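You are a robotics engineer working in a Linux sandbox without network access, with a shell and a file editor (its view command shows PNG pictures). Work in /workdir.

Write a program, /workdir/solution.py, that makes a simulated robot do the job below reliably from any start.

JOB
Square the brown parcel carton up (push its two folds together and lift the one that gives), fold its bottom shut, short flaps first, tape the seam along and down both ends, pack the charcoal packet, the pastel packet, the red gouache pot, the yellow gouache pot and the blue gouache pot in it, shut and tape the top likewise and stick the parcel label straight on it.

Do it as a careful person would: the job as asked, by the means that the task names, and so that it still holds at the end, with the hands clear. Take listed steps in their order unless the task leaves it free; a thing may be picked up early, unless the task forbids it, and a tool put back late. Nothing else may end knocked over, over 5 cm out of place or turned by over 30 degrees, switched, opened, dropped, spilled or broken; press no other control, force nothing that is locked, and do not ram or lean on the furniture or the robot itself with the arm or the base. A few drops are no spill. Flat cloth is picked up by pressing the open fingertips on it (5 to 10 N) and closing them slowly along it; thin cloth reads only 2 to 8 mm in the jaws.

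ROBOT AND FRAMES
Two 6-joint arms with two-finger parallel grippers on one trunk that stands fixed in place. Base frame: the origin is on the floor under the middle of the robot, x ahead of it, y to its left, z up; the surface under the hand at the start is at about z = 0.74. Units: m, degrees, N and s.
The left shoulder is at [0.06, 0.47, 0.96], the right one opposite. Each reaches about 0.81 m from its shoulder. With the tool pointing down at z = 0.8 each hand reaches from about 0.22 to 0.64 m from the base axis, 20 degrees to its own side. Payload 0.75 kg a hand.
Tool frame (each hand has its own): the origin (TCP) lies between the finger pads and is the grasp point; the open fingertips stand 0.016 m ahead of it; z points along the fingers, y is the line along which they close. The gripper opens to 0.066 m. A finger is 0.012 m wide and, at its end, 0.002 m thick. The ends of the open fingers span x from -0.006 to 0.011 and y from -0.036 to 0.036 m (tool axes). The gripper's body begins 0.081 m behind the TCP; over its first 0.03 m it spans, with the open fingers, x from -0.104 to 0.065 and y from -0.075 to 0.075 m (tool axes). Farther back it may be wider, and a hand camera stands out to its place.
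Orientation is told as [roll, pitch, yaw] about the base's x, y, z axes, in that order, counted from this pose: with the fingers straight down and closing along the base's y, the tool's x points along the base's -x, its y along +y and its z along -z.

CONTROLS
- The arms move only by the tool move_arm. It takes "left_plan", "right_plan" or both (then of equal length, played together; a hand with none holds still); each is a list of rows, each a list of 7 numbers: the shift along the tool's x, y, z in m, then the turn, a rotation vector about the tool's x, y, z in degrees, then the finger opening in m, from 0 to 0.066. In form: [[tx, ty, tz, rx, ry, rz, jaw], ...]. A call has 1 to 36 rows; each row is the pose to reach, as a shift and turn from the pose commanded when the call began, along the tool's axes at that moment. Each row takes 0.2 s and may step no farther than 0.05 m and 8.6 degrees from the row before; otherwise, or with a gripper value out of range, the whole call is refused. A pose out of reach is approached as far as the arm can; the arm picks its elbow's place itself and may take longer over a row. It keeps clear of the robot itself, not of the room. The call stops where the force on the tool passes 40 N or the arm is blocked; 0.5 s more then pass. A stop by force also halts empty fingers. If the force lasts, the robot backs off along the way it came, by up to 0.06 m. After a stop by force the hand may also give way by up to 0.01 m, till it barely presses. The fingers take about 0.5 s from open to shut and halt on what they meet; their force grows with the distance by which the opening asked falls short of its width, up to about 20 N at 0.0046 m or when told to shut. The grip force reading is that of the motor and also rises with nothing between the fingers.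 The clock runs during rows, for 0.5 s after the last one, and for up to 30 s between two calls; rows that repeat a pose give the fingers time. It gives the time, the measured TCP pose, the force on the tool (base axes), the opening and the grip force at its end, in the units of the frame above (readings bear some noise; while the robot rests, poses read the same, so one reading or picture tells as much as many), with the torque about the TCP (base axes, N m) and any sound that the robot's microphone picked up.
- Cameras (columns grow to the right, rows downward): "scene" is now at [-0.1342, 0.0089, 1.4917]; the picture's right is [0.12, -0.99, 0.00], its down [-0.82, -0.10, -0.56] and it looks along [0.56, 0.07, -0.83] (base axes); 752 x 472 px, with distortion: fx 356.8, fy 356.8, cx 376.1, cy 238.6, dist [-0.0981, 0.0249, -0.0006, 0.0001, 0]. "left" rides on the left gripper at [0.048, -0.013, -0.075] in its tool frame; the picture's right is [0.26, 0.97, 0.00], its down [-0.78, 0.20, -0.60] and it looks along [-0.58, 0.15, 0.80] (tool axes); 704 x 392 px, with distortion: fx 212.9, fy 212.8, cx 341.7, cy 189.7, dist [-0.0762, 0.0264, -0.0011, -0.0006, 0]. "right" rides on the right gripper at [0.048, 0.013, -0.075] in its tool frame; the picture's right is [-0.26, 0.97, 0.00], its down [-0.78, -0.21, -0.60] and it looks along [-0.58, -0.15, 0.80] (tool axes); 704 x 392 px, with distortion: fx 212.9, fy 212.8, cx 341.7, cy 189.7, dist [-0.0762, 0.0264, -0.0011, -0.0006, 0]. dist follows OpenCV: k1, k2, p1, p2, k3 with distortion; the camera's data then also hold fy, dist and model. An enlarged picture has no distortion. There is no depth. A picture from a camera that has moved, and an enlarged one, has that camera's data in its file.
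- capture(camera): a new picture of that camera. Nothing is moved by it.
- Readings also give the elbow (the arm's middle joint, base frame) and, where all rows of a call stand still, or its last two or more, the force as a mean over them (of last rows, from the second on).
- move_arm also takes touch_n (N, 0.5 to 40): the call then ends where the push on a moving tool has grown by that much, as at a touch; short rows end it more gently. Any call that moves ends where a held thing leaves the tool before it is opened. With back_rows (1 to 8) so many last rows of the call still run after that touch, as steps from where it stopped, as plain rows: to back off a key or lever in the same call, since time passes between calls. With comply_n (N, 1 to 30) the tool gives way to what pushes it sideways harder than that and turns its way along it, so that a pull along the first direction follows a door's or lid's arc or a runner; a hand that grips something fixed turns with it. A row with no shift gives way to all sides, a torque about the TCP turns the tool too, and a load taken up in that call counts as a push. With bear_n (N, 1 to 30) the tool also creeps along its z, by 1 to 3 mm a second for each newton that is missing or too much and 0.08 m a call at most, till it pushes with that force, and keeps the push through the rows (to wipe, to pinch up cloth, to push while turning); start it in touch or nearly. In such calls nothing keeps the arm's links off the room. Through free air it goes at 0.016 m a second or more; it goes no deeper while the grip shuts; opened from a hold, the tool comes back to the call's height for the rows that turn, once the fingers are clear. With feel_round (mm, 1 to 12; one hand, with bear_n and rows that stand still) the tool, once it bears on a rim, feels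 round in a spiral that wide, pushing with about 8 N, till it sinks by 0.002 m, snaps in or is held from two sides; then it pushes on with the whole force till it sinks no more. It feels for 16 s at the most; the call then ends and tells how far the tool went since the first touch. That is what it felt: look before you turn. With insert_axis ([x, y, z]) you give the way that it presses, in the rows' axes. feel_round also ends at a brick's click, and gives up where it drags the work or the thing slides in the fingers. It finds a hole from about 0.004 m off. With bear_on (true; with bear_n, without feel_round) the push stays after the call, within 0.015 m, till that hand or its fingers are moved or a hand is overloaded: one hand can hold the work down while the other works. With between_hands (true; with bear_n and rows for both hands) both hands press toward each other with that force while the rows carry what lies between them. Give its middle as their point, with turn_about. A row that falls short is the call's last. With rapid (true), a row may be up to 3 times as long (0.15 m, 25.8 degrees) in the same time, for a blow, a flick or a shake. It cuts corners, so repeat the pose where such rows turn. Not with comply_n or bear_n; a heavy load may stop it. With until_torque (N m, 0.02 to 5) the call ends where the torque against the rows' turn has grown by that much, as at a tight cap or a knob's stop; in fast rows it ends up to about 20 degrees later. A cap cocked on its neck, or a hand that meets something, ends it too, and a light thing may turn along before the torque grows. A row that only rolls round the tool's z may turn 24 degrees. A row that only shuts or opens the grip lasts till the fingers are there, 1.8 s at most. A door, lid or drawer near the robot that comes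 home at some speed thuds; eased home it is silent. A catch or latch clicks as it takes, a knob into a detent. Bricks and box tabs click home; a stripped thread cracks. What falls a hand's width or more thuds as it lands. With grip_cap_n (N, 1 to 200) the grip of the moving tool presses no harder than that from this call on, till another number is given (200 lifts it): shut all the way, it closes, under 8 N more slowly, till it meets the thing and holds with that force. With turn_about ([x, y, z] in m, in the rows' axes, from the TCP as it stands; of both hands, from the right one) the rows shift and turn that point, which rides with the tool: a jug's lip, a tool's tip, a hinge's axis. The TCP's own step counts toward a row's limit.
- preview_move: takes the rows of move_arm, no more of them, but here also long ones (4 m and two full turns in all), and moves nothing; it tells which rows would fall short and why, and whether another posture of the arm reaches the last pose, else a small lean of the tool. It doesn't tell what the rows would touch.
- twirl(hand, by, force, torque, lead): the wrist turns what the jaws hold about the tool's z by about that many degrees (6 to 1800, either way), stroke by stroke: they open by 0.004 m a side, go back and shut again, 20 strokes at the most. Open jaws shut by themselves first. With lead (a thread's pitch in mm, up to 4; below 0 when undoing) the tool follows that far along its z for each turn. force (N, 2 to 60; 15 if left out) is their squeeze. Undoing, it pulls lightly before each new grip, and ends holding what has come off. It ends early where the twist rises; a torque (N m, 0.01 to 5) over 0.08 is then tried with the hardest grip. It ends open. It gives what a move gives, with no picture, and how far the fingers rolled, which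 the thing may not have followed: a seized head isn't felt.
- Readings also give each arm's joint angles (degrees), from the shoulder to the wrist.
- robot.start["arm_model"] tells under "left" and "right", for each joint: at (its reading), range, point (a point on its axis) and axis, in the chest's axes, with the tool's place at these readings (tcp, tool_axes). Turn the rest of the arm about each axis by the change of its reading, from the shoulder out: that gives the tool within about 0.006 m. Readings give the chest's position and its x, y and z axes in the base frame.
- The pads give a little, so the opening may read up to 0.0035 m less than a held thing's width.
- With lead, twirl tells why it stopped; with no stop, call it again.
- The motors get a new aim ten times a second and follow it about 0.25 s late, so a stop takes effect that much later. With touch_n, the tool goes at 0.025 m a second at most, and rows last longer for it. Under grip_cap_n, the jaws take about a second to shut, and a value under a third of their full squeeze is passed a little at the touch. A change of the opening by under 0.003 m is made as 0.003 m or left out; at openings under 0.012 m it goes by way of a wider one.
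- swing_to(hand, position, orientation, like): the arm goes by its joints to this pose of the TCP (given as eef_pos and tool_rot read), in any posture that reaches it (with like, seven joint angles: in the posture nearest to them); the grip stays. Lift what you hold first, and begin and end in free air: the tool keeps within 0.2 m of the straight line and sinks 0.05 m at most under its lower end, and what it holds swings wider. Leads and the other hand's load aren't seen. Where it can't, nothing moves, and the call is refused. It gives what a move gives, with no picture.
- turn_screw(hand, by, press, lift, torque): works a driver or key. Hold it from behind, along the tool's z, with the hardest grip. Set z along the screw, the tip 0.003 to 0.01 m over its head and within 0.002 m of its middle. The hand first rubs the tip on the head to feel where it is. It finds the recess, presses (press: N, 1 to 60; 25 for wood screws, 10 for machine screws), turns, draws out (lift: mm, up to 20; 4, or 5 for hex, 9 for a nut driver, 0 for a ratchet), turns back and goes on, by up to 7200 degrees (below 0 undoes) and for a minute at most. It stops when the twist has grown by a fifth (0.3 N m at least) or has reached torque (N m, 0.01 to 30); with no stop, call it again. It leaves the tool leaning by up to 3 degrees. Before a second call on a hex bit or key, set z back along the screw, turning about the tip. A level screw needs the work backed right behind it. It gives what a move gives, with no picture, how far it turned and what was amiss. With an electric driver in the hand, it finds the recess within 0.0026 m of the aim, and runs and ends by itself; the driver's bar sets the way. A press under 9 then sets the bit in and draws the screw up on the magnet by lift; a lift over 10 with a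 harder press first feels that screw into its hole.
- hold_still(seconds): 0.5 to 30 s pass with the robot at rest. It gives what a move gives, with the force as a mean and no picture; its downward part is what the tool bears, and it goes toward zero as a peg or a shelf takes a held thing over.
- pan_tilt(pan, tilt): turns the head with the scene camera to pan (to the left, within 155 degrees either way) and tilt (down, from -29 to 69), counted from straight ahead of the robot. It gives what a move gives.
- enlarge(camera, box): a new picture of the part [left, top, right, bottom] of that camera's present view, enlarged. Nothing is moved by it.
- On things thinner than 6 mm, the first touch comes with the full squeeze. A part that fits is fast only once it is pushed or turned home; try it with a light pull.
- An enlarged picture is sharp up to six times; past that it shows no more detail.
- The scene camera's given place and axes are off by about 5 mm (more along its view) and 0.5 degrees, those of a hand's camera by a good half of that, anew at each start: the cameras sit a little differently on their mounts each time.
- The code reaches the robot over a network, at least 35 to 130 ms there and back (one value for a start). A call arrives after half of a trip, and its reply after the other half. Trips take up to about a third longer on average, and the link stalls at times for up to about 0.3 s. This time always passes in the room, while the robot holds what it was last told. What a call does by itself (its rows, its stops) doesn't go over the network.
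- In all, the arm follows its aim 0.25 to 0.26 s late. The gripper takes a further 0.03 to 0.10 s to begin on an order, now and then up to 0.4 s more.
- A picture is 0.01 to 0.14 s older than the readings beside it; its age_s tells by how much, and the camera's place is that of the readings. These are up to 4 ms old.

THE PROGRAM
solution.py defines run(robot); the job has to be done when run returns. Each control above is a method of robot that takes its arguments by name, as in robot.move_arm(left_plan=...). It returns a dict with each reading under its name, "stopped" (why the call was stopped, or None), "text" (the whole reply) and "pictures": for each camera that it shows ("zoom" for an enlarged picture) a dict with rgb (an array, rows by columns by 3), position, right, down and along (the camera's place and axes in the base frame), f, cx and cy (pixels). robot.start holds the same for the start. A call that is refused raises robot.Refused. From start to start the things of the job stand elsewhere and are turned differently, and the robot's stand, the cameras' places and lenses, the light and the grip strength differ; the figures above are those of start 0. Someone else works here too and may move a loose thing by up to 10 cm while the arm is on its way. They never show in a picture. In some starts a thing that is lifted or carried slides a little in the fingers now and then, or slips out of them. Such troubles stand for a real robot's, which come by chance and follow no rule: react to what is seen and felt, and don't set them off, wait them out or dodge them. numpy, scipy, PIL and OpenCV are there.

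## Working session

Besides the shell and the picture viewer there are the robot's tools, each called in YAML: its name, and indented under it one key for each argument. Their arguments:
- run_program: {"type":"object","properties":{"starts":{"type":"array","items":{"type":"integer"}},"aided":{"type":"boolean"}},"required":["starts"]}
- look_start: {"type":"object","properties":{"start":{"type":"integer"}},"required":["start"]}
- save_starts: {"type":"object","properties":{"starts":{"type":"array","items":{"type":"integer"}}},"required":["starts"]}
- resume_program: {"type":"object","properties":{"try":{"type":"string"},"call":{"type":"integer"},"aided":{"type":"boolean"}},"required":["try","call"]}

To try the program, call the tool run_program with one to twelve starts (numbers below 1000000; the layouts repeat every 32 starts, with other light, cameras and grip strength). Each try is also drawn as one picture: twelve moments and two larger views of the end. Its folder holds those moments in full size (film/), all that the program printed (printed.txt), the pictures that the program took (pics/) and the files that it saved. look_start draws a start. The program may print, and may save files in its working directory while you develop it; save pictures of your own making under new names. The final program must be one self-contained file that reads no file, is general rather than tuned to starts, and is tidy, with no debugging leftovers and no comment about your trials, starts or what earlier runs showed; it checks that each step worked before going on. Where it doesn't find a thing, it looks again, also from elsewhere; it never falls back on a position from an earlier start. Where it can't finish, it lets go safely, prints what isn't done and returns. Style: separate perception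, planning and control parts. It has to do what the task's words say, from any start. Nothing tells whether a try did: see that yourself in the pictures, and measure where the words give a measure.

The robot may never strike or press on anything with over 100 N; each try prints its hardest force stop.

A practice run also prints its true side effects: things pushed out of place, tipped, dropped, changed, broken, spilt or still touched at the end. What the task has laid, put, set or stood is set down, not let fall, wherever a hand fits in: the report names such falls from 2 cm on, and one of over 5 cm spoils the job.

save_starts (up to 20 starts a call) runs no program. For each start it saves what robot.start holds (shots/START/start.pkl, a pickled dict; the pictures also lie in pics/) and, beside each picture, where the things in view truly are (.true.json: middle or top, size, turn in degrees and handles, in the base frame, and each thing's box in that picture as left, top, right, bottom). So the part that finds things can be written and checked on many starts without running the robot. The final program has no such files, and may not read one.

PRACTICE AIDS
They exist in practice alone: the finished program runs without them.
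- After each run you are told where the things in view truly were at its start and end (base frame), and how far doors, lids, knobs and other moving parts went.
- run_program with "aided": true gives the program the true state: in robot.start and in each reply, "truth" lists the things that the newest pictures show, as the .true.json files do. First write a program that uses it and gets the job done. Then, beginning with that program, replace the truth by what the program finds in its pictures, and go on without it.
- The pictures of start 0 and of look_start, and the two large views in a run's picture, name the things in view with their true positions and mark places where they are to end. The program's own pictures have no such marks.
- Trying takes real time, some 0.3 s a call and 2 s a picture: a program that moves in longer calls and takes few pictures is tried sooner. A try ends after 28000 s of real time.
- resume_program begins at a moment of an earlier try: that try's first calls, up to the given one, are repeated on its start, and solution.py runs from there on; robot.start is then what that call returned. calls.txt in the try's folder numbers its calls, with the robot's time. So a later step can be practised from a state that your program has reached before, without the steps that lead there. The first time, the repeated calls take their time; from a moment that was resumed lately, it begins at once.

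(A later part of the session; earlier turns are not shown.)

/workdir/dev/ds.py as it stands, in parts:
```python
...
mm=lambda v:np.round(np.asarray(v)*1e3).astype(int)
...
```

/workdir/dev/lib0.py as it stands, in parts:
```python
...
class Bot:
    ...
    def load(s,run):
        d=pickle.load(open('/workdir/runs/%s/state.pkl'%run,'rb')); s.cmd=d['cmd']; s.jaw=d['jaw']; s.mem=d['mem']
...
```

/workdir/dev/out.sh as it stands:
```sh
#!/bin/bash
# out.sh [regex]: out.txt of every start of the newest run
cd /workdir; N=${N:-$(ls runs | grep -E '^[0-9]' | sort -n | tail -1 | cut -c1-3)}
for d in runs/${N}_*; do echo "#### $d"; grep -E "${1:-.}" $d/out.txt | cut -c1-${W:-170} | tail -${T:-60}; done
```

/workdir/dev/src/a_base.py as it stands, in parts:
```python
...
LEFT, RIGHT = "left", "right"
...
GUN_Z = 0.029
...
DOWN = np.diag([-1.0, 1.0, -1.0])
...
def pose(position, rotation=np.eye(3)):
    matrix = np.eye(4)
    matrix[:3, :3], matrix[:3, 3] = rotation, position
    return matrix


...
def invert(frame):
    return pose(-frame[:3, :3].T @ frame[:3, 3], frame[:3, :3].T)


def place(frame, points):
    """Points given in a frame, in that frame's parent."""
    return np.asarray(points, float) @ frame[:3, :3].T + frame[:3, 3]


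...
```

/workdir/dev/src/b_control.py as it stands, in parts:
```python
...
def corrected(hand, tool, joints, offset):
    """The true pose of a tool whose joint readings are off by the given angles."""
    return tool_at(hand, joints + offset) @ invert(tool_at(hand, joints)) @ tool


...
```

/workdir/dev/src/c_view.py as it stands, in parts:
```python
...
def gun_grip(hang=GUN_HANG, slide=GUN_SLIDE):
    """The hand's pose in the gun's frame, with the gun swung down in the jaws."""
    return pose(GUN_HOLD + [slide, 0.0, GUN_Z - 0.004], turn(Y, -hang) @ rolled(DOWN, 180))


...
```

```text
truly, parts that move: brown parcel carton back wall turns from 90 (shut) to 0 (open) degrees: 178 at the start, 45 to 178 on the way, 88.9 at the end; brown parcel carton back bottom flap turns from 90 (shut) to 0 (open) degrees: 0 at the start, 0 to 90.4 on the way, 90 at the end; brown parcel carton front bottom flap turns from 90 (shut) to 0 (open) degrees: 0 at the start, 0 to 90.4 on the way, 90 at the end; brown parcel carton left wall turns from 90 (shut) to 0 (open) degrees: 2 at the start, 2 to 135 on the way, 91.1 at the end; brown parcel carton left bottom flap turns from 90 (shut) to 0 (open) degrees: 0 at the start, -9 to 156.8 on the way, 89.7 at the end; brown parcel carton back top flap turns from 90 (shut) to 0 (open) degrees: 0 at the start, -57.5 to 90.3 on the way, 90.1 at the end; brown parcel carton front top flap turns from 90 (shut) to 0 (open) degrees: 0 at the start, -59.1 to 90.3 on the way, 90.2 at the end; brown parcel carton left top flap turns from 90 (shut) to 0 (open) degrees: 0 at the start, -9.3 to 141.6 on the way, 90 at the end

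start 0: the program ran to its end; ended at 1420 s after 695 calls; force stops 2, the hardest at 40 N; side effects: none; picture: runs/067_start0/film.png
truly, at the start (base frame, m): brown parcel carton middle [0.34, 0.088, 0.742], turned -90.0 degrees; charcoal packet middle [0.259, 0.335, 0.76], turned 120.0 degrees; brown parcel carton inside top [0.295, 0.088, 0.828], turned -90.0 degrees; pastel packet middle [0.333, 0.378, 0.759], turned 120.0 degrees; red gouache pot middle [0.453, 0.499, 0.774], turned 120.0 degrees; yellow gouache pot middle [0.498, 0.422, 0.774], turned 120.0 degrees; blue gouache pot middle [0.41, 0.423, 0.774], turned 120.0 degrees; parcel label middle [0.384, -0.462, 0.815], turned -90.0 degrees; brown parcel carton back wall middle [0.34, -0.082, 0.752], turned to 178.0 degrees (shut 90.0, open 0.0); brown parcel carton back top flap middle [0.434, -0.082, 0.752], turned to 0.0 degrees (shut 90.0, open 0.0); brown parcel carton left wall middle [0.34, 0.123, 0.749], turned to 2.0 degrees (shut 90.0, open 0.0); brown parcel carton back bottom flap middle [0.246, -0.082, 0.752], turned to 0.0 degrees (shut 90.0, open 0.0); brown parcel carton front top flap middle [0.434, 0.088, 0.742], turned to 0.0 degrees (shut 90.0, open 0.0); brown parcel carton left top flap middle [0.43, 0.123, 0.749], turned to 0.0 degrees (shut 90.0, open 0.0); brown parcel carton front bottom flap middle [0.246, 0.088, 0.742], turned to 0.0 degrees (shut 90.0, open 0.0); brown parcel carton left bottom flap middle [0.25, 0.123, 0.749], turned to 0.0 degrees (shut 90.0, open 0.0)
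truly, at the end (base frame, m): brown parcel carton middle [0.434, -0.006, 0.792], turned -104.0 degrees; charcoal packet middle [0.37, 0.068, 0.759], turned -15.0 degrees; brown parcel carton inside top [0.35, 0.015, 0.748], turned -104.0 degrees; pastel packet middle [0.336, -0.03, 0.758], turned 164.0 degrees; red gouache pot middle [0.402, 0.005, 0.769], turned 105.0 degrees; yellow gouache pot middle [0.355, 0.015, 0.769], turned 104.0 degrees; blue gouache pot middle [0.304, 0.03, 0.77], turned 104.0 degrees; parcel label middle [0.394, 0.001, 0.845], turned -15.0 degrees; parcel goods board middle [0.367, 0.398, 0.744], turned 120.0 degrees; red tape gun middle [0.357, -0.304, 0.769], turned 2.0 degrees; brown parcel carton left top flap middle [0.37, 0.093, 0.839], turned to 90.9 degrees (shut 90.0, open 0.0); brown parcel carton left wall middle [0.381, 0.135, 0.792], turned to 91.2 degrees (shut 90.0, open 0.0); brown parcel carton right top flap middle [0.332, -0.06, 0.835], turned to 95.1 degrees (shut 90.0, open 0.0); brown parcel carton right wall middle [0.32, -0.101, 0.792], turned to 91.2 degrees (shut 90.0, open 0.0); label feeder middle [0.41, -0.462, 0.777], turned -90.0 degrees; brown parcel carton front top flap middle [0.393, 0.004, 0.843], turned to 90.3 degrees (shut 90.0, open 0.0)
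truly, parts that move: brown parcel carton back wall turns from 90 (shut) to 0 (open) degrees: 178 at the start, 45 to 178 on the way, 88.8 at the end; brown parcel carton back top flap turns from 90 (shut) to 0 (open) degrees: 0 at the start, -55.8 to 90.3 on the way, 90 at the end; brown parcel carton left wall turns from 90 (shut) to 0 (open) degrees: 2 at the start, 2 to 135 on the way, 91.2 at the end; brown parcel carton back bottom flap turns from 90 (shut) to 0 (open) degrees: 0 at the start, 0 to 90.4 on the way, 90 at the end; brown parcel carton front top flap turns from 90 (shut) to 0 (open) degrees: 0 at the start, -60.2 to 90.5 on the way, 90.3 at the end; brown parcel carton left top flap turns from 90 (shut) to 0 (open) degrees: 0 at the start, -9.1 to 141.6 on the way, 90.9 at the end; brown parcel carton front bottom flap turns from 90 (shut) to 0 (open) degrees: 0 at the start, 0 to 90.4 on the way, 90 at the end; brown parcel carton left bottom flap turns from 90 (shut) to 0 (open) degrees: 0 at the start, -8.6 to 157.2 on the way, 89.7 at the end

start 1: the program ran to its end; ended at 1222 s after 592 calls; force stops 0; side effects: none; picture: runs/067_start1/film.png
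truly, at the start (base frame, m): brown parcel carton middle [0.402, 0.136, 0.742], turned -91.0 degrees; charcoal packet middle [0.321, 0.366, 0.76], turned 102.0 degrees; brown parcel carton inside top [0.358, 0.137, 0.828], turned -91.0 degrees; pastel packet middle [0.404, 0.384, 0.759], turned 102.0 degrees; red gouache pot middle [0.556, 0.462, 0.774], turned 102.0 degrees; yellow gouache pot middle [0.575, 0.374, 0.774], turned 102.0 degrees; blue gouache pot middle [0.492, 0.403, 0.774], turned 102.0 degrees; parcel label middle [0.46, -0.404, 0.815], turned -91.0 degrees; brown parcel carton back wall middle [0.4, -0.034, 0.752], turned to 178.0 degrees (shut 90.0, open 0.0); brown parcel carton back bottom flap middle [0.306, -0.032, 0.752], turned to 0.0 degrees (shut 90.0, open 0.0); brown parcel carton back top flap middle [0.493, -0.035, 0.752], turned to 0.0 degrees (shut 90.0, open 0.0); brown parcel carton front bottom flap middle [0.308, 0.138, 0.742], turned to 0.0 degrees (shut 90.0, open 0.0); brown parcel carton left bottom flap middle [0.313, 0.173, 0.749], turned to 0.0 degrees (shut 90.0, open 0.0); brown parcel carton left wall middle [0.403, 0.171, 0.749], turned to 2.0 degrees (shut 90.0, open 0.0); red tape gun middle [0.376, -0.222, 0.769], turned 3.0 degrees; brown parcel carton front top flap middle [0.496, 0.135, 0.742], turned to 0.0 degrees (shut 90.0, open 0.0)
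truly, at the end (base frame, m): brown parcel carton middle [0.437, 0.024, 0.792], turned -38.0 degrees; charcoal packet middle [0.34, -0.004, 0.759], turned -126.0 degrees; brown parcel carton inside top [0.384, -0.044, 0.748], turned -38.0 degrees; pastel packet middle [0.421, -0.072, 0.758], turned -127.0 degrees; red gouache pot middle [0.413, 0.003, 0.769], turned 154.0 degrees; yellow gouache pot middle [0.387, -0.032, 0.769], turned 159.0 degrees; blue gouache pot middle [0.35, -0.087, 0.765], turned 142.0 degrees; parcel label middle [0.46, -0.404, 0.815], turned -91.0 degrees; label feeder middle [0.486, -0.405, 0.777], turned -91.0 degrees; brown parcel carton back top flap middle [0.349, -0.084, 0.869], turned to 53.4 degrees (shut 90.0, open 0.0); brown parcel carton right top flap middle [0.445, -0.091, 0.835], turned to 95.1 degrees (shut 90.0, open 0.0); parcel goods board middle [0.443, 0.392, 0.744], turned 102.0 degrees; brown parcel carton right wall middle [0.479, -0.118, 0.792], turned to 91.0 degrees (shut 90.0, open 0.0); brown parcel carton back wall middle [0.328, -0.111, 0.792], turned to 89.0 degrees (shut 90.0, open 0.0)
truly, parts that move: brown parcel carton back wall turns from 90 (shut) to 0 (open) degrees: 178 at the start, 45 to 178 on the way, 89 at the end; brown parcel carton back bottom flap turns from 90 (shut) to 0 (open) degrees: 0 at the start, 0 to 90.4 on the way, 90 at the end; brown parcel carton back top flap turns from 90 (shut) to 0 (open) degrees: 0 at the start, -56.6 to 90.3 on the way, 53.4 at the end; brown parcel carton front bottom flap turns from 90 (shut) to 0 (open) degrees: 0 at the start, 0 to 90.4 on the way, 90 at the end; brown parcel carton left bottom flap turns from 90 (shut) to 0 (open) degrees: 0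 at the start, -8.6 to 157.2 on the way, 89.7 at the end; brown parcel carton left wall turns from 90 (shut) to 0 (open) degrees: 2 at the start, 2 to 135 on the way, 91 at the end; brown parcel carton front top flap turns from 90 (shut) to 0 (open) degrees: 0 at the start, -58.8 to 90.4 on the way, 53.4 at the end; brown parcel carton left top flap turns from 90 (shut) to 0 (open) degrees: 0 at the start, -8.2 to 141.5 on the way, 88.3 at the end

start 2: the program ran to its end; ended at 1396 s after 639 calls; force stops 0; side effects: none; picture: runs/067_start2/film.png
truly, at the start (base frame, m): charcoal packet middle [0.564, 0.374, 0.76], turned -87.0 degrees; brown parcel carton inside top [0.321, 0.118, 0.828], turned -93.0 degrees; pastel packet middle [0.479, 0.37, 0.759], turned -87.0 degrees; red gouache pot middle [0.317, 0.316, 0.774], turned -87.0 degrees; yellow gouache pot middle [0.312, 0.406, 0.774], turned -87.0 degrees; blue gouache pot middle [0.389, 0.365, 0.774], turned -87.0 degrees; parcel label middle [0.467, -0.474, 0.815], turned -85.0 degrees; brown parcel carton back wall middle [0.358, -0.054, 0.752], turned to 178.0 degrees (shut 90.0, open 0.0); brown parcel carton back bottom flap middle [0.264, -0.05, 0.752], turned to 0.0 degrees (shut 90.0, open 0.0); brown parcel carton back top flap middle [0.451, -0.059, 0.752], turned to 0.0 degrees (shut 90.0, open 0.0); brown parcel carton left wall middle [0.368, 0.15, 0.749], turned to 2.0 degrees (shut 90.0, open 0.0); brown parcel carton front bottom flap middle [0.272, 0.12, 0.742], turned to 0.0 degrees (shut 90.0, open 0.0); brown parcel carton front top flap middle [0.46, 0.111, 0.742], turned to 0.0 degrees (shut 90.0, open 0.0); brown parcel carton left bottom flap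 middle [0.278, 0.155, 0.749], turned to 0.0 degrees (shut 90.0, open 0.0); brown parcel carton left top flap middle [0.457, 0.146, 0.749], turned to 0.0 degrees (shut 90.0, open 0.0); red tape gun middle [0.405, -0.262, 0.769], turned -9.0 degrees
truly, at the end (base frame, m): brown parcel carton middle [0.429, -0.011, 0.792], turned -105.0 degrees; charcoal packet middle [0.362, 0.065, 0.759], turned -13.0 degrees; brown parcel carton inside top [0.345, 0.011, 0.748], turned -105.0 degrees; pastel packet middle [0.335, -0.038, 0.758], turned -15.0 degrees; red gouache pot middle [0.399, 0.0, 0.769], turned -102.0 degrees; yellow gouache pot middle [0.347, 0.01, 0.769], turned -103.0 degrees; blue gouache pot middle [0.3, 0.025, 0.77], turned -102.0 degrees; parcel label middle [0.384, -0.008, 0.845], turned -16.0 degrees; parcel goods board middle [0.439, 0.368, 0.744], turned -87.0 degrees; brown parcel carton left top flap middle [0.365, 0.09, 0.839], turned to 89.9 degrees (shut 90.0, open 0.0); brown parcel carton left wall middle [0.376, 0.131, 0.792], turned to 91.2 degrees (shut 90.0, open 0.0); brown parcel carton right top flap middle [0.326, -0.063, 0.839], turned to 89.9 degrees (shut 90.0, open 0.0); red tape gun middle [0.406, -0.26, 0.769], turned -9.0 degrees; brown parcel carton right wall middle [0.314, -0.104, 0.792], turned to 91.2 degrees (shut 90.0, open 0.0); brown parcel carton front top flap middle [0.387, 0.0, 0.843], turned to 90.2 degrees (shut 90.0, open 0.0); brown parcel carton back top flap middle [0.304, 0.026, 0.843], turned to 90.0 degrees (shut 90.0, open 0.0)
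truly, parts that move: brown parcel carton back wall turns from 90 (shut) to 0 (open) degrees: 178 at the start, 45 to 178 on the way, 88.8 at the end; brown parcel carton back bottom flap turns from 90 (shut) to 0 (open) degrees: 0 at the start, 0 to 90.4 on the way, 90 at the end; brown parcel carton back top flap turns from 90 (shut) to 0 (open) degrees: 0 at the start, -53 to 90.3 on the way, 90 at the end; brown parcel carton left wall turns from 90 (shut) to 0 (open) degrees: 2 at the start, 2 to 135 on the way, 91.2 at the end; brown parcel carton front bottom flap turns from 90 (shut) to 0 (open) degrees: 0 at the start, 0 to 90.4 on the way, 90 at the end; brown parcel carton front top flap turns from 90 (shut) to 0 (open) degrees: 0 at the start, -57.5 to 90.3 on the way, 90.2 at the end; brown parcel carton left bottom flap turns from 90 (shut) to 0 (open) degrees: 0 at the start, -8.7 to 157 on the way, 89.7 at the end; brown parcel carton left top flap turns from 90 (shut) to 0 (open) degrees: 0 at the start, -8.7 to 141.5 on the way, 89.9 at the end

start 4: the program ran to its end; ended at 1547 s after 703 calls; force stops 0; side effects: none; picture: runs/067_start4/film.png
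truly, at the start (base frame, m): brown parcel carton middle [0.349, 0.134, 0.742], turned -87.0 degrees; charcoal packet middle [0.512, 0.368, 0.76], turned -101.0 degrees; brown parcel carton inside top [0.304, 0.132, 0.828], turned -87.0 degrees; pastel packet middle [0.428, 0.385, 0.759], turned -101.0 degrees; red gouache pot middle [0.258, 0.372, 0.774], turned -101.0 degrees; yellow gouache pot middle [0.275, 0.461, 0.774], turned -101.0 degrees; blue gouache pot middle [0.34, 0.402, 0.774], turned -101.0 degrees; parcel label middle [0.382, -0.424, 0.815], turned -89.0 degrees; label feeder middle [0.408, -0.424, 0.777], turned -89.0 degrees; parcel goods board middle [0.389, 0.392, 0.744], turned -101.0 degrees; red tape gun middle [0.331, -0.23, 0.769], turned 5.0 degrees; brown parcel carton left wall middle [0.347, 0.169, 0.749], turned to 2.0 degrees (shut 90.0, open 0.0); brown parcel carton left bottom flap middle [0.257, 0.165, 0.749], turned to 0.0 degrees (shut 90.0, open 0.0); brown parcel carton left top flap middle [0.437, 0.173, 0.749], turned to 0.0 degrees (shut 90.0, open 0.0); brown parcel carton front bottom flap middle [0.255, 0.129, 0.742], turned to 0.0 degrees (shut 90.0, open 0.0); brown parcel carton front top flap middle [0.442, 0.138, 0.742], turned to 0.0 degrees (shut 90.0, open 0.0)
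truly, at the end (base frame, m): brown parcel carton middle [0.434, -0.008, 0.792], turned -105.0 degrees; charcoal packet middle [0.367, 0.07, 0.759], turned 168.0 degrees; brown parcel carton inside top [0.351, 0.014, 0.748], turned -105.0 degrees; pastel packet middle [0.34, -0.032, 0.758], turned 166.0 degrees; red gouache pot middle [0.403, 0.004, 0.769], turned 2.0 degrees; yellow gouache pot middle [0.355, 0.018, 0.769], turned 176.0 degrees; blue gouache pot middle [0.306, 0.03, 0.77], turned -117.0 degrees; parcel label middle [0.392, -0.002, 0.845], turned -15.0 degrees; parcel goods board middle [0.389, 0.392, 0.744], turned -101.0 degrees; brown parcel carton left top flap middle [0.37, 0.092, 0.839], turned to 90.0 degrees (shut 90.0, open 0.0); brown parcel carton left wall middle [0.382, 0.134, 0.792], turned to 91.2 degrees (shut 90.0, open 0.0); red tape gun middle [0.331, -0.231, 0.769], turned 4.0 degrees; brown parcel carton right top flap middle [0.332, -0.06, 0.839], turned to 90.0 degrees (shut 90.0, open 0.0); label feeder middle [0.408, -0.424, 0.777], turned -89.0 degrees; brown parcel carton right wall middle [0.32, -0.102, 0.792], turned to 91.2 degrees (shut 90.0, open 0.0); brown parcel carton front top flap middle [0.393, 0.003, 0.843], turned to 90.2 degrees (shut 90.0, open 0.0)
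truly, parts that move: brown parcel carton left wall turns from 90 (shut) to 0 (open) degrees: 2 at the start, 2 to 135 on the way, 91.2 at the end; brown parcel carton left bottom flap turns from 90 (shut) to 0 (open) degrees: 0 at the start, -8.8 to 157.2 on the way, 89.7 at the end; brown parcel carton left top flap turns from 90 (shut) to 0 (open) degrees: 0 at the start, -8.6 to 141.5 on the way, 90 at the end; brown parcel carton front bottom flap turns from 90 (shut) to 0 (open) degrees: 0 at the start, 0 to 90.4 on the way, 90 at the end; brown parcel carton front top flap turns from 90 (shut) to 0 (open) degrees: 0 at the start, -59.2 to 90.3 on the way, 90.2 at the end; brown parcel carton back top flap turns from 90 (shut) to 0 (open) degrees: 0 at the start, -54.6 to 90.3 on the way, 90 at the end; brown parcel carton back wall turns from 90 (shut) to 0 (open) degrees: 178 at the start, 45 to 178 on the way, 88.8 at the end; brown parcel carton right top flap turns from 90 (shut) to 0 (open) degrees: -0 at the start, -9.5 to 143.6 on the way, 90 at the end

start 7: the program ran to its end; ended at 1356 s after 648 calls; force stops 0; side effects: none; picture: runs/067_start7/film.png
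truly, at the start (base frame, m): brown parcel carton middle [0.345, 0.148, 0.742], turned -95.0 degrees; charcoal packet middle [0.31, 0.381, 0.76], turned 104.0 degrees; brown parcel carton inside top [0.301, 0.152, 0.828], turned -95.0 degrees; pastel packet middle [0.392, 0.401, 0.759], turned 104.0 degrees; red gouache pot middle [0.542, 0.484, 0.774], turned 104.0 degrees; yellow gouache pot middle [0.563, 0.397, 0.774], turned 104.0 degrees; blue gouache pot middle [0.48, 0.423, 0.774], turned 104.0 degrees; parcel label middle [0.448, -0.425, 0.815], turned -88.0 degrees; brown parcel carton back bottom flap middle [0.236, -0.013, 0.752], turned to 0.0 degrees (shut 90.0, open 0.0); brown parcel carton back wall middle [0.33, -0.022, 0.752], turned to 178.0 degrees (shut 90.0, open 0.0); brown parcel carton front bottom flap middle [0.252, 0.156, 0.742], turned to 0.0 degrees (shut 90.0, open 0.0); brown parcel carton left bottom flap middle [0.259, 0.191, 0.749], turned to 0.0 degrees (shut 90.0, open 0.0); brown parcel carton left wall middle [0.348, 0.182, 0.749], turned to 2.0 degrees (shut 90.0, open 0.0); brown parcel carton back top flap middle [0.423, -0.03, 0.752], turned to 0.0 degrees (shut 90.0, open 0.0); brown parcel carton front top flap middle [0.439, 0.139, 0.742], turned to 0.0 degrees (shut 90.0, open 0.0); brown parcel carton left top flap middle [0.438, 0.174, 0.749], turned to 0.0 degrees (shut 90.0, open 0.0)
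truly, at the end (base frame, m): brown parcel carton middle [0.44, -0.004, 0.792], turned -104.0 degrees; charcoal packet middle [0.37, 0.07, 0.759], turned 165.0 degrees; brown parcel carton inside top [0.356, 0.018, 0.748], turned -104.0 degrees; pastel packet middle [0.341, -0.03, 0.758], turned 165.0 degrees; red gouache pot middle [0.407, 0.003, 0.769], turned 89.0 degrees; yellow gouache pot middle [0.353, 0.017, 0.769], turned 88.0 degrees; blue gouache pot middle [0.306, 0.032, 0.769], turned 89.0 degrees; parcel label middle [0.393, -0.001, 0.845], turned -15.0 degrees; parcel goods board middle [0.431, 0.411, 0.744], turned 104.0 degrees; brown parcel carton left top flap middle [0.375, 0.096, 0.839], turned to 90.0 degrees (shut 90.0, open 0.0); brown parcel carton left wall middle [0.386, 0.138, 0.792], turned to 91.1 degrees (shut 90.0, open 0.0); red tape gun middle [0.376, -0.283, 0.769], turned 0.0 degrees; brown parcel carton right top flap middle [0.338, -0.057, 0.839], turned to 90.0 degrees (shut 90.0, open 0.0); brown parcel carton right wall middle [0.326, -0.099, 0.792], turned to 91.1 degrees (shut 90.0, open 0.0); label feeder middle [0.474, -0.424, 0.777], turned -88.0 degrees; brown parcel carton front top flap middle [0.398, 0.007, 0.843], turned to 90.2 degrees (shut 90.0, open 0.0)
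truly, parts that move: brown parcel carton back bottom flap turns from 90 (shut) to 0 (open) degrees: 0 at the start, 0 to 90.4 on the way, 90 at the end; brown parcel carton back wall turns from 90 (shut) to 0 (open) degrees: 178 at the start, 45 to 178 on the way, 88.9 at the end; brown parcel carton front bottom flap turns from 90 (shut) to 0 (open) degrees: 0 at the start, 0 to 90.4 on the way, 90 at the end; brown parcel carton left bottom flap turns from 90 (shut) to 0 (open) degrees: 0 at the start, -8.5 to 157.2 on the way, 89.7 at the end; brown parcel carton left wall turns from 90 (shut) to 0 (open) degrees: 2 at the start, 2 to 135 on the way, 91.1 at the end; brown parcel carton back top flap turns from 90 (shut) to 0 (open) degrees: 0 at the start, -54.6 to 90.3 on the way, 90 at the end; brown parcel carton front top flap turns from 90 (shut) to 0 (open) degrees: 0 at the start, -57.9 to 90.3 on the way, 90.2 at the end; brown parcel carton left top flap turns from 90 (shut) to 0 (open) degrees: 0 at the start, -8 to 141.5 on the way, 90 at the end

start 10: the program ran to its end; ended at 1686 s after 791 calls; force stops 1, the hardest at 55 N; side effects: none; picture: runs/067_start10/film.png
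truly, at the start (base frame, m): brown parcel carton middle [0.408, 0.137, 0.742], turned -88.0 degrees; charcoal packet middle [0.544, 0.383, 0.76], turned -87.0 degrees; brown parcel carton inside top [0.364, 0.135, 0.828], turned -88.0 degrees; pastel packet middle [0.459, 0.379, 0.759], turned -87.0 degrees; red gouache pot middle [0.297, 0.325, 0.774], turned -87.0 degrees; yellow gouache pot middle [0.292, 0.415, 0.774], turned -87.0 degrees; blue gouache pot middle [0.369, 0.374, 0.774], turned -87.0 degrees; parcel label middle [0.424, -0.427, 0.815], turned -71.0 degrees; brown parcel carton back bottom flap middle [0.321, -0.036, 0.752], turned to 0.0 degrees (shut 90.0, open 0.0); brown parcel carton front bottom flap middle [0.315, 0.134, 0.742], turned to 0.0 degrees (shut 90.0, open 0.0); brown parcel carton left bottom flap middle [0.317, 0.169, 0.749], turned to 0.0 degrees (shut 90.0, open 0.0); brown parcel carton back wall middle [0.414, -0.033, 0.752], turned to 178.0 degrees (shut 90.0, open 0.0); brown parcel carton left wall middle [0.407, 0.172, 0.749], turned to 2.0 degrees (shut 90.0, open 0.0); parcel goods board middle [0.419, 0.376, 0.744], turned -87.0 degrees; brown parcel carton back top flap middle [0.508, -0.029, 0.752], turned to 0.0 degrees (shut 90.0, open 0.0); brown parcel carton front top flap middle [0.502, 0.14, 0.742], turned to 0.0 degrees (shut 90.0, open 0.0)
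truly, at the end (base frame, m): brown parcel carton middle [0.43, -0.007, 0.792], turned -105.0 degrees; charcoal packet middle [0.356, 0.071, 0.759], turned -16.0 degrees; brown parcel carton inside top [0.346, 0.015, 0.748], turned -105.0 degrees; pastel packet middle [0.333, -0.03, 0.758], turned -16.0 degrees; red gouache pot middle [0.4, 0.005, 0.769], turned -103.0 degrees; yellow gouache pot middle [0.36, 0.016, 0.769], turned -90.0 degrees; blue gouache pot middle [0.305, 0.025, 0.765], turned -107.0 degrees; parcel label middle [0.385, -0.001, 0.845], turned -14.0 degrees; parcel goods board middle [0.419, 0.376, 0.744], turned -87.0 degrees; brown parcel carton left top flap middle [0.366, 0.093, 0.839], turned to 90.2 degrees (shut 90.0, open 0.0); brown parcel carton left wall middle [0.378, 0.135, 0.792], turned to 91.1 degrees (shut 90.0, open 0.0); brown parcel carton right top flap middle [0.327, -0.059, 0.836], turned to 94.7 degrees (shut 90.0, open 0.0); red tape gun middle [0.4, -0.253, 0.769], turned 1.0 degrees; brown parcel carton right wall middle [0.314, -0.1, 0.792], turned to 91.1 degrees (shut 90.0, open 0.0); label feeder middle [0.448, -0.418, 0.777], turned -71.0 degrees; brown parcel carton front top flap middle [0.388, 0.004, 0.843], turned to 90.3 degrees (shut 90.0, open 0.0)
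truly, parts that move: brown parcel carton back bottom flap turns from 90 (shut) to 0 (open) degrees: 0 at the start, 0 to 90.5 on the way, 90 at the end; brown parcel carton front bottom flap turns from 90 (shut) to 0 (open) degrees: 0 at the start, 0 to 90.4 on the way, 90 at the end; brown parcel carton left bottom flap turns from 90 (shut) to 0 (open) degrees: 0 at the start, -8.6 to 157.4 on the way, 89.7 at the end; brown parcel carton back wall turns from 90 (shut) to 0 (open) degrees: 178 at the start, 45 to 178 on the way, 88.9 at the end; brown parcel carton left wall turns from 90 (shut) to 0 (open) degrees: 2 at the start, 2 to 135 on the way, 91.1 at the end; brown parcel carton back top flap turns from 90 (shut) to 0 (open) degrees: 0 at the start, -54.5 to 90.4 on the way, 90.1 at the end; brown parcel carton front top flap turns from 90 (shut) to 0 (open) degrees: 0 at the start, -56.3 to 90.5 on the way, 90.3 at the end; brown parcel carton left top flap turns from 90 (shut) to 0 (open) degrees: 0 at the start, -8.4 to 141.5 on the way, 90.2 at the end

start 13: the program ran to its end; ended at 1546 s after 733 calls; force stops 0; side effects: none; picture: runs/067_start13/film.png
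truly, at the start (base frame, m): charcoal packet middle [0.529, 0.479, 0.76], turned -47.0 degrees; brown parcel carton inside top [0.342, 0.083, 0.828], turned -88.0 degrees; pastel packet middle [0.467, 0.421, 0.759], turned -47.0 degrees; red gouache pot middle [0.377, 0.276, 0.774], turned -47.0 degrees; yellow gouache pot middle [0.316, 0.341, 0.774], turned -47.0 degrees; blue gouache pot middle [0.401, 0.36, 0.774], turned -47.0 degrees; parcel label middle [0.48, -0.47, 0.815], turned -72.0 degrees; brown parcel carton back wall middle [0.394, -0.085, 0.752], turned to 178.0 degrees (shut 90.0, open 0.0); brown parcel carton back bottom flap middle [0.3, -0.089, 0.752], turned to 0.0 degrees (shut 90.0, open 0.0); brown parcel carton front bottom flap middle [0.293, 0.081, 0.742], turned to 0.0 degrees (shut 90.0, open 0.0); brown parcel carton left wall middle [0.385, 0.12, 0.749], turned to 2.0 degrees (shut 90.0, open 0.0); brown parcel carton left bottom flap middle [0.296, 0.116, 0.749], turned to 0.0 degrees (shut 90.0, open 0.0); brown parcel carton back top flap middle [0.488, -0.081, 0.752], turned to 0.0 degrees (shut 90.0, open 0.0); brown parcel carton front top flap middle [0.481, 0.089, 0.742], turned to 0.0 degrees (shut 90.0, open 0.0); brown parcel carton left top flap middle [0.475, 0.124, 0.749], turned to 0.0 degrees (shut 90.0, open 0.0); parcel goods board middle [0.438, 0.394, 0.744], turned -47.0 degrees
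truly, at the end (base frame, m): brown parcel carton middle [0.434, -0.008, 0.792], turned -105.0 degrees; charcoal packet middle [0.369, 0.068, 0.759], turned -14.0 degrees; brown parcel carton inside top [0.35, 0.014, 0.748], turned -105.0 degrees; pastel packet middle [0.341, -0.032, 0.758], turned -15.0 degrees; red gouache pot middle [0.4, 0.002, 0.769], turned -54.0 degrees; yellow gouache pot middle [0.351, 0.018, 0.769], turned -61.0 degrees; blue gouache pot middle [0.305, 0.028, 0.769], turned -62.0 degrees; parcel label middle [0.384, -0.005, 0.845], turned -14.0 degrees; parcel goods board middle [0.438, 0.394, 0.744], turned -47.0 degrees; brown parcel carton left top flap middle [0.37, 0.092, 0.839], turned to 90.9 degrees (shut 90.0, open 0.0); brown parcel carton left wall middle [0.382, 0.134, 0.792], turned to 91.2 degrees (shut 90.0, open 0.0); red tape gun middle [0.383, -0.273, 0.769], turned -9.0 degrees; brown parcel carton right top flap middle [0.331, -0.06, 0.835], turned to 95.0 degrees (shut 90.0, open 0.0); brown parcel carton right wall middle [0.319, -0.102, 0.792], turned to 91.2 degrees (shut 90.0, open 0.0)
truly, parts that move: brown parcel carton back wall turns from 90 (shut) to 0 (open) degrees: 178 at the start, 45 to 178 on the way, 88.8 at the end; brown parcel carton back bottom flap turns from 90 (shut) to 0 (open) degrees: 0 at the start, 0 to 90.6 on the way, 90 at the end; brown parcel carton front bottom flap turns from 90 (shut) to 0 (open) degrees: 0 at the start, 0 to 90.6 on the way, 90 at the end; brown parcel carton left wall turns from 90 (shut) to 0 (open) degrees: 2 at the start, 2 to 135 on the way, 91.2 at the end; brown parcel carton left bottom flap turns from 90 (shut) to 0 (open) degrees: 0 at the start, -8.2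 to 157.3 on the way, 89.7 at the end; brown parcel carton back top flap turns from 90 (shut) to 0 (open) degrees: 0 at the start, -55.8 to 90.4 on the way, 90.1 at the end; brown parcel carton front top flap turns from 90 (shut) to 0 (open) degrees: 0 at the start, -58.1 to 90.5 on the way, 90.4 at the end; brown parcel carton left top flap turns from 90 (shut) to 0 (open) degrees: 0 at the start, -6.9 to 141.6 on the way, 90.9 at the end
```

```bash
cd /workdir
N=067 W=150 dev/out.sh '!!|rror|ERROR'
```

```text
#### runs/067_start0
  !! TROUBLE 95 the carton does not stay open
#### runs/067_start1
  !! TROUBLE 99 the carton does not stay open
  !! TROUBLE 533 something has slipped out of the jaws
  !! TROUBLE 553 the tape gun is not to be seen
  !! TROUBLE 566 the tape gun is not to be seen
  !! TROUBLE 579 the tape gun is not to be seen
  !! TROUBLE 592 the tape gun is not to be seen
ERROR Trouble('the tape gun is not to be seen')
#### runs/067_start10
  !! TROUBLE 165 the right hand cannot reach [ 0.58 -0.2   1.05]
  !! TROUBLE 352 the tape has not taken all along
#### runs/067_start13
  !! TROUBLE 266 the tape has not taken all along
#### runs/067_start14
  !! TROUBLE 95 the carton does not stay open
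  !! TROUBLE 409 the pastel packet is not in the jaws
#### runs/067_start2
#### runs/067_start4
  !! TROUBLE 447 the carton is not to be seen
  !! TROUBLE 459 the carton is not to be seen
#### runs/067_start5
  !! TROUBLE 96 the carton does not stay open
#### runs/067_start6
  !! TROUBLE 99 the carton does not stay open
  !! TROUBLE 619 the tape has not taken all along
#### runs/067_start7
```

```bash
cd /workdir; sed -n '/== s13/,$p' runs/067_start1/out.txt | cut -c1-190 | head -40; python3 dev/rep.py 67 1 520 534 | cut -c1-120; cat dev/lg.py | head -20
```

```text
== s13 @445 t=975.9
   seen Carton [357  49] -98 [-27. -26.] 1.0 0.91 | true in [357  45 748] y-97.0
   seen Carton [357  49] -98 [-28. -26.] 1.0 0.9 | true [357  48 792] y-97
[453] short1 l p[366 133 827] e[ 0 -5  5] w41 | r p[346 -36 830] e[4 3 8] w40
[454] short l p[367 140 825] e[ -1 -18  17] w41 | r p[339 -49 815] e[0 9 7] w40
   gun at [ 344 -280  740] y9 rest [ 345 -285  740] y6 red tape gun [ 344 -280  769] y7.0 t0
   seen Carton [359  53] -97 [-28. -26.] 1.0 0.94 | true in [358  49 748] y-96.0
   seen Carton [359  53] -97 [-28. -26.] 0.91 0.94 | true [358  52 792] y-97
470 carry 0 gap -9 give 8 hold z -7 rest 16 wallz 792 F 19 -24
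471 carry 4 gap -9 give 8 hold z -7 rest 18 wallz 792 F 16 -13
   seen Carton [376 -53] -36 [-26. -27.] 1.0 0.91 | true in [379 -57 748] y-36.0
   seen Carton [376 -54] -36 [-28. -26.] 0.99 0.92 | true in [379 -57 748] y-36.0
[483] long l p[381   0 863] e[ 4 -2 13] w51 | r p[377 -94 863] e[ 0  5 13] w40
   T bb=90 bt=90 fb=90 ft=90 lt=90 rt=95
[486] astride l p[336 -15 864] e[ 8 -1 16] w51 | r p[ 470 -403 1174] e[-1  0 -1] w39
   T bb=90 bt=90 ft=90 lb=89 lt=90 rt=95
   seen Carton [386 -43] -38 [90. 90.] 0.8 0.97 | true in [388 -46 748] y-38.0
[494] lifted r p[ 386 -290  947] e[ 1 -1  1] w22 q[  29    6  104    0   69 -160]
   gun 74.0 -9 0.75 0.61 roller err [-1  4  7]
   seen Carton [386 -43] -37 [90. 90.] 0.8 0.97 | true in [388 -46 748] y-38.0
   gun 74.0 -5 0.82 0.59 roller err [ 2  6 10]
516 106 10 126 > 108 53 15 126 e 3 5 b 388 -46 -38 depth 33 rips 0 shift [0 0 0]
   gun 68.0 -5 0.7 0.59 roller err [ 3  5 12]
  [532] STOP stopped in row 1 (right hand): the held thing left the tool; the comma
  !! TROUBLE 533 something has slipped out of the jaws
   seen Carton [381 -42] -37 [60. 54.] 1.0 0.95 | true in [384 -44 748] y-38.0
  !! TROUBLE 553 the tape gun is not to be seen
   seen Carton [383 -43] -37 [61. 55.] 1.0 0.96 | true in [384 -44 748] y-38.0
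  !! TROUBLE 566 the tape gun is not to be seen
   seen Carton [383 -43] -38 [62. 55.] 1.0 0.95 | true in [384 -44 748] y-38.0
  !! TROUBLE 579 the tape gun is not to be seen
   seen Carton [383 -43] -37 [63. 55.] 1.0 0.96 | true in [384 -44 748] y-38.0
  !! TROUBLE 592 the tape gun is not to be seen
insist:1091 < find:1095 < settle_gun:1780 < seal:1966 < attempt:1673 < attempt:1681 < main:2424 
ERROR Trouble('the tape gun is not to be seen')
521 86 2 28 100 | 85 4 29 100 | 89 51 29 99 b 388 -46 -38 
522 86 2 24 100 | 86 2 17 100 | 89 50 17 99 b 388 -46 -38 
523 86 2 19 100 | 86 2 15 100 | 90 50 15 99 b 388 -46 -38 
524 86 2 14 100 | 84 3 11 100 | 90 51 11 99 b 388 -46 -38 
525 86 2 9 100 | 83 8 10 100 | 86 57 12 101 b 388 -46 -38 
526 86 2 5 100 | 82 10 10 101 | 83 59 12 101 b 388 -46 -38 
527 86 2 2 100 | 83 9 6 100 | 79 60 11 103 b 388 -46 -38 
528 86 2 -1 100 | 82 9 4 100 | 77 62 11 103 b 388 -46 -38 
529 86 2 -4 100 | 83 10 4 100 | 76 64 12 104 b 388 -46 -38 
530 86 2 -7 100 | 82 9 1 101 | 72 65 11 105 b 388 -46 -38 
531 86 2 -10 100 | 82 10 1 101 | 69 66 12 106 b 388 -46 -38 
"""lg.py run start from to [names]: truth per call"""
import sys,pickle,numpy as np
r,s,a,b=map(int,sys.argv[1:5]); keys=sys.argv[5:] or ['carton']
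for n,name,kw,rp,w in pickle.load(open('/workdir/runs/%03d_start%d/log.pkl'%(r,s),'rb')):
    if a<=n<=b:
        T={t['name'].replace('brown parcel ',''):t for t in rp.get('truth',[])}
        f=lambda t:'%s%s'%((np.array(t.get('centre',t.get('top')))*1e3).round().astype(int),' '.join('%s%s'%(k[0],t[k]) for k in('yaw','tilt','now') if k in t))
        print(n,name[:4],' | '.join(f(T[k]) if k in T else '-' for k in keys),*[(np.array(rp[h+'_eef_pos'])*1e3).round().astype(int) for h in('left','right') if h+'_eef_pos' in rp],rp.get('heard') or '')
```

```bash
cd /workdir; sed -n 46,80p dev/overlay.py | cut -c1-260; python3 dev/lg.py 67 1 486 520 'red tape gun' | cut -c1-150 | awk 'NR<16 || NR%4==0'; ls runs/067_start1 | head; grep -n "GUN_HANG\|GUN_SLIDE\|GUN_HOLD\|GUN_Z" dev/src/a_base.py
```

```text
def truebox():
    T=DEV.now
    try:
        W={k:np.array(T['carton %s wall'%k]['centre']) for k in('left','right') if 'carton %s wall'%k in T}
        if len(W)==2:
            c=(W['left']+W['right'])/2; u=W['right']-W['left']; return '%s y%.0f'%(mm(c),np.degrees(np.arctan2(u[1],u[0])))
        t=T['carton inside']; return 'in %s y%s'%(mm(t['top']),t['yaw'])
    except KeyError: return None
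_look=Eyes.look
def _dlook(s,point,radius,*a,**k):
    c=s.arms.call
    def cc(name,**kw):
        r=c(name,**kw)
        if 'zoom' in r.get('pictures',{}): keep(sys._getframe(3).f_code.co_name,r['pictures']['zoom'],s.arms,mount=s.calibration.mount,hue=s.table_hue,q={h:s.arms.joints(h) for h in HANDS})
        return r
    s.arms.call=cc
    try: return _look(s,point,radius,*a,**k)
    finally: del s.arms.call
Eyes.look=_dlook
def truegun(like):
    t=DEV.now.get('red tape gun')
    if DEV.dry or not t: return None
    c=np.array(t['centre']); R=Rotation.align_vectors([np.array(t['handles'][0])-c,like[:3,1]],[[-.094,-.0165,0],Y],weights=[np.inf,1])[0].as_matrix()
    return pose(c-GUN_Z*R[:,2],R)
def rollererr(G):
    T=truegun(G); return None if T is None else mm(place(invert(G),place(T,ROLLER))-ROLLER)
def trueframe(like):
    T=DEV.now; t=T.get('carton inside')
    if not t: return like
    return level(*t['top'][:2],like[2,3],yaw_of(like)+wrap(t['yaw']-yaw_of(like),180))
def gunrep(J,w):
    if DEV.dry: return
    C=trueframe(J.carton.frame); T=truegun(J.arms.measured(RIGHT)@invert(J.grip)); L=invert(C)@T if T is not None else np.eye(4); r=DEV.log[-1][3]
    return ' '.join(map(str,(DEV.n,*mm(w[:2]),int(w[2]),'>',*mm(place(L,ROLLER)-LID*Z),round(np.degrees(np.arctan2(-L[2,0],L[0,0]))),'e',*mm(J.roller_lag()@C[:3,:3])[::2],'b',*mm(C[:2,3]),round(yaw_of(C)))))
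def cal(J): c=J.eyes.calibration; print('cal',len(c.sightings),len(c.touches)//3,mm(c.mount[:3,3]),turn_vector(c.mount[:3,:3]).round(1),c.offset[LEFT].round(1),c.offset[RIGHT].round(1))
486 move - [342 -12 865] [ 470 -409 1178] 
487 enla - 
488 move - [342 -12 865] [ 469 -410 1176] 
489 move [ 344 -280  769]y7.0 t0 [342 -13 865] [ 295 -304  864] 
490 enla [ 344 -280  769]y7.0 t0 
491 move [ 344 -280  769]y7.0 t0 [342 -13 865] [ 298 -305  764] 
492 move [ 344 -279  769]y7.0 t0 [342 -13 865] [ 296 -305  763] 
493 move [ 388 -275  885]y7.0 t66 [342 -13 865] [ 384 -290  947] 
494 move [ 389 -274  886]y7.0 t66 [342 -13 865] [ 384 -290  948] 
495 move [ 539 -235  988]y99.0 t103 [342 -13 865] [ 520 -263 1050] 
496 enla [ 539 -235  988]y99.0 t103 
497 enla [ 539 -235  988]y99.0 t103 
498 move [ 636 -185  913]y116.0 t102 [342 -13 865] [ 628 -223  976] 
499 enla [ 636 -185  913]y116.0 t102 
500 move [ 618 -171  905]y116.0 t102 [342 -13 866] [ 610 -207  968] 
501 move [ 616 -169  909]y116.0 t102 [342 -13 866] [ 608 -205  973] 
505 move [ 612 -165  915]y117.0 t102 [342 -13 866] [ 607 -204  978] 
509 move [ 608 -167  912]y119.0 t99 [342 -13 866] [ 604 -204  976] 
513 move [ 605 -167  944]y127.0 t95 [342 -13 866] [ 602 -201 1011] 
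517 move [ 582 -147  983]y131.0 t94 [342 -13 866] [ 580 -180 1050] 
calls.txt
film
film.png
log.pkl
out.txt
pics
printed.txt
shots.pkl
snap.pkl
solution.py
38:GUN_Z = 0.029
40:ROLLER = GUN_ROLLER + [0.0, 0.0, GUN_Z]
42:GUN_HOLD = np.array([-0.050, -0.0155, -0.006])
43:GUN_MASS, GUN_WEIGHT_AT = 0.58, np.array([0.02, 0.0, GUN_Z])
44:GUN_HANG, GUN_SLIDE = 50, -0.005  # how it swings down and slides in a light grip, till its handle rests on the hand
```

```bash
cd /workdir; cat > dev/t_hang.py <<'EOF'
from ds import *
import re,sys
for d in sorted(glob.glob('/workdir/runs/%s_start*'%sys.argv[1])):
    out=open(d+'/out.txt').read(); rows={r[0]:r for r in pickle.load(open(d+'/log.pkl','rb'))}
    s=d.split('start')[1]
    o=[l for f in [d+'/out.txt']+sorted(glob.glob('/workdir/runs/*_start%s/out.txt'%s))[::-1] for l in open(f) if l.startswith('cal')]
    off=np.array([float(x) for x in re.findall(r'\[([^\]]*)\]',o[0])[3].split()])
    res=[]
    for m in re.finditer(r'\[(\d+)\] lifted.*\n.*?gun (\S+) (\S+)',out):
        n=int(m.group(1))
        def G(n):
            rp=rows[n][3]; t={t['name']:t for t in rp['truth']}['red tape gun']
            M=corrected(RIGHT,pose(rp['right_eef_pos'],Rotation.from_euler('xyz',rp['right_tool_rot'],degrees=True).as_matrix()@DOWN),np.delete(rp['right_joint angles'],2),off)
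            like=M@invert(gun_grip(0 if t['tilt']<5 else 50)); c=np.array(t['centre']); R=Rotation.align_vectors([np.array(t['handles'][0])-c,like[:3,1]],[[-.094,-.0165,0],Y],weights=[np.inf,1])[0].as_matrix()
            return mm(place(invert(pose(c-GUN_Z*R[:,2],R)),M[:3,3])), t['tilt'], rp['right_grip_force']
        a,b=G(n-2),G(n)
        res.append('%s -> %s t%d F%.0f est %s'%(a[0],b[0],b[1],b[2],m.group(2)))
    print(s,' ;  '.join(res))
EOF
cd dev; python3 t_hang.py 067; python3 t_hang.py 066
```

```text
0 [-46 -14  24] -> [-55 -14  19] t48 F20 est 48.0 ;  [-46 -14  24] -> [-55 -14  20] t48 F20 est 48.0
1 [-49 -16  21] -> [-56 -17  17] t47 F32 est 45.0 ;  [-50 -16  21] -> [-58 -15  48] t66 F32 est 74.0
10 [-44 -14  23] -> [-59 -14  32] t55 F25 est 59.0 ;  [-44 -14  25] -> [-52 -12  20] t48 F26 est 48.0 ;  [-44 -14  25] -> [-52 -13  20] t48 F26 est 49.0 ;  [-42 -15  24] -> [-51 -13  20] t48 F26 est 49.0
13 [-44 -14  19] -> [-48 -12  16] t46 F33 est 46.0 ;  [-43 -14  20] -> [-47 -12  17] t47 F32 est 47.0 ;  [-45 -14  21] -> [-48 -11  17] t47 F33 est 47.0
14 [-56 -18  22] -> [-61 -18  10] t47 F26 est 46.0 ;  [-56 -18  20] -> [-59 -18   9] t46 F26 est 46.0
2 [-41 -12  25] -> [-50 -12  25] t50 F32 est 50.0 ;  [-43 -13  24] -> [-52 -12  24] t49 F32 est 49.0
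4 [-46 -14  24] -> [-56 -12  20] t47 F31 est 45.0 ;  [-44 -14  25] -> [-52 -11  20] t48 F33 est 47.0
5 [-48 -18  22] -> [-55 -20  18] t47 F23 est 45.0 ;  [-47 -18  22] -> [-55 -20  18] t47 F24 est 46.0
6 [-46 -13  24] -> [-52 -11  19] t48 F20 est 48.0 ;  [-45 -13  24] -> [-52 -12  20] t49 F20 est 49.0 ;  [-47 -13  24] -> [-55 -12  19] t48 F20 est 48.0
7 [-49 -17  22] -> [-55 -17  15] t47 F33 est 47.0 ;  [-52 -18  22] -> [-58 -19  14] t47 F32 est 45.0
11 [-47 -18  21] -> [-50 -18  18] t48 F32 est 48.0 ;  [-47 -18  19] -> [-52 -19  16] t46 F32 est 45.0
12 [-48 -16  23] -> [-53 -16  18] t49 F32 est 49.0 ;  [-48 -16  22] -> [-53 -15  14] t47 F32 est 47.0 ;  [-48 -16  23] -> [-53 -14  16] t48 F32 est 48.0
14 [-55 -17  23] -> [-61 -18  13] t48 F26 est 47.0
3 [-52 -16  21] -> [-58 -17  15] t47 F32 est 45.0 ;  [-51 -16  22] -> [-59 -17  15] t48 F32 est 48.0
5 [-45 -17  23] -> [-52 -19  19] t48 F24 est 48.0 ;  [-46 -18  22] -> [-51 -19  19] t48 F23 est 49.0
6 [-46 -13  23] -> [-51 -13  20] t49 F20 est 49.0 ;  [-45 -14  21] -> [-51 -12  17] t47 F20 est 45.0 ;  [-44 -14  22] -> [-50 -13  21] t49 F19 est 50.0
8 [-43 -17  22] -> [-50 -16  21] t47 F30 est 45.0 ;  [-42 -16  22] -> [-49 -15  19] t47 F32 est 46.0 ;  [-40 -17  24] -> [-49 -15  21] t48 F32 est 48.0
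9 [-43 -15  22] -> [-48 -14  20] t48 F33 est 47.0 ;  [-44 -15  21] -> [-50 -15  20] t48 F33 est 49.0
```

```bash
cd /workdir; python3 dev/lg.py 67 1 531 560 'red tape gun' | cut -c1-130 | head -12; ls runs/067_start1/film | tail -4; for s in 5 10 1; do echo start $s; python3 dev/lg.py 67 $s 380 800 'blue gouache pot' | grep -v ' - ' | awk '{k=$3$4$5$6$7; if (k!=p) print; p=k}' | cut -c1-110 | tail -9; done
```

```text
531 move [ 538 -108  979]y112.0 t99 [342 -13 866] [ 522 -135 1040] 
532 move - [342 -13 866] [ 521 -136 1033] 
533 move - [341 -14 866] [ 521 -136 1033] 
534 move - [340 -15 866] [ 522 -136 1038] 
535 move - [317   6 972] [ 522 -136 1039] 
536 move - [317   6 973] [ 507 -161 1080] 
537 move [ 665 -118  767]y84.0 t176 [ 472  491 1164] [ 507 -161 1080] 
538 swin [ 665 -118  767]y84.0 t176 [ 472  490 1164] [ 506 -162 1080] 
539 move - [ 472  490 1164] [ 421 -392 1138] 
540 swin - [ 472  490 1164] [ 419 -393 1136] 
541 enla - 
542 enla - 
08_1185s.png
09_1206s.png
10_1217s.png
11_1222s.png
start 5
689 move [289  39 765]y-106.0 t90 [403  58 928] [ 307 -297 1152] 
690 move [289  39 765]y-106.0 t90 [404  59 869] [ 307 -297 1152] 
691 move [289  39 765]y-106.0 t90 [395  36 868] [ 307 -297 1152] 
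692 move [289  38 765]y-106.0 t90 [390  13 868] [ 307 -297 1152] 
693 move [289  38 765]y-106.0 t90 [386 -10 868] [ 307 -297 1153] 
694 move [289  38 765]y-106.0 t90 [378 -32 868] [ 307 -297 1153] 
695 move [289  39 765]y-106.0 t90 [376 -30 920] [ 307 -297 1153] 
696 move [289  39 765]y-106.0 t90 [ 389  387 1107] [ 307 -297 1153] 
697 enla [289  39 765]y-106.0 t90 
start 10
782 move [305  25 765]y-107.0 t90 [402  52 929] [ 304 -303 1145] 
783 move [305  25 765]y-107.0 t90 [404  52 872] [ 304 -303 1145] 
784 move [305  25 765]y-107.0 t90 [397  27 872] [ 304 -303 1145] 
785 move [305  25 765]y-107.0 t90 [390   4 872] [ 304 -303 1145] 
786 move [305  25 765]y-107.0 t90 [384 -18 872] [ 304 -303 1145] 
787 move [305  25 765]y-107.0 t90 [378 -43 873] [ 304 -303 1145] 
788 move [305  25 765]y-107.0 t90 [376 -43 923] [ 304 -303 1145] 
789 move [305  25 765]y-107.0 t90 [ 395  385 1108] [ 304 -302 1146] 
790 enla [305  25 765]y-107.0 t90 
start 1
579 capt [350 -87 765]y142.0 t90 
583 pan_ [350 -87 765]y142.0 t90 [ 470  489 1163] [ 419 -393 1131] 
584 capt [350 -87 765]y142.0 t90 
586 pan_ [350 -87 765]y142.0 t90 [ 470  489 1163] [ 419 -393 1131] 
587 capt [350 -87 765]y142.0 t90 
588 pan_ [350 -87 765]y142.0 t90 [ 470  489 1163] [ 419 -393 1131] 
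589 capt [350 -87 765]y142.0 t90 
591 pan_ [350 -87 765]y142.0 t90 [ 470  489 1163] [ 419 -393 1131] 
592 capt [350 -87 765]y142.0 t90 
```

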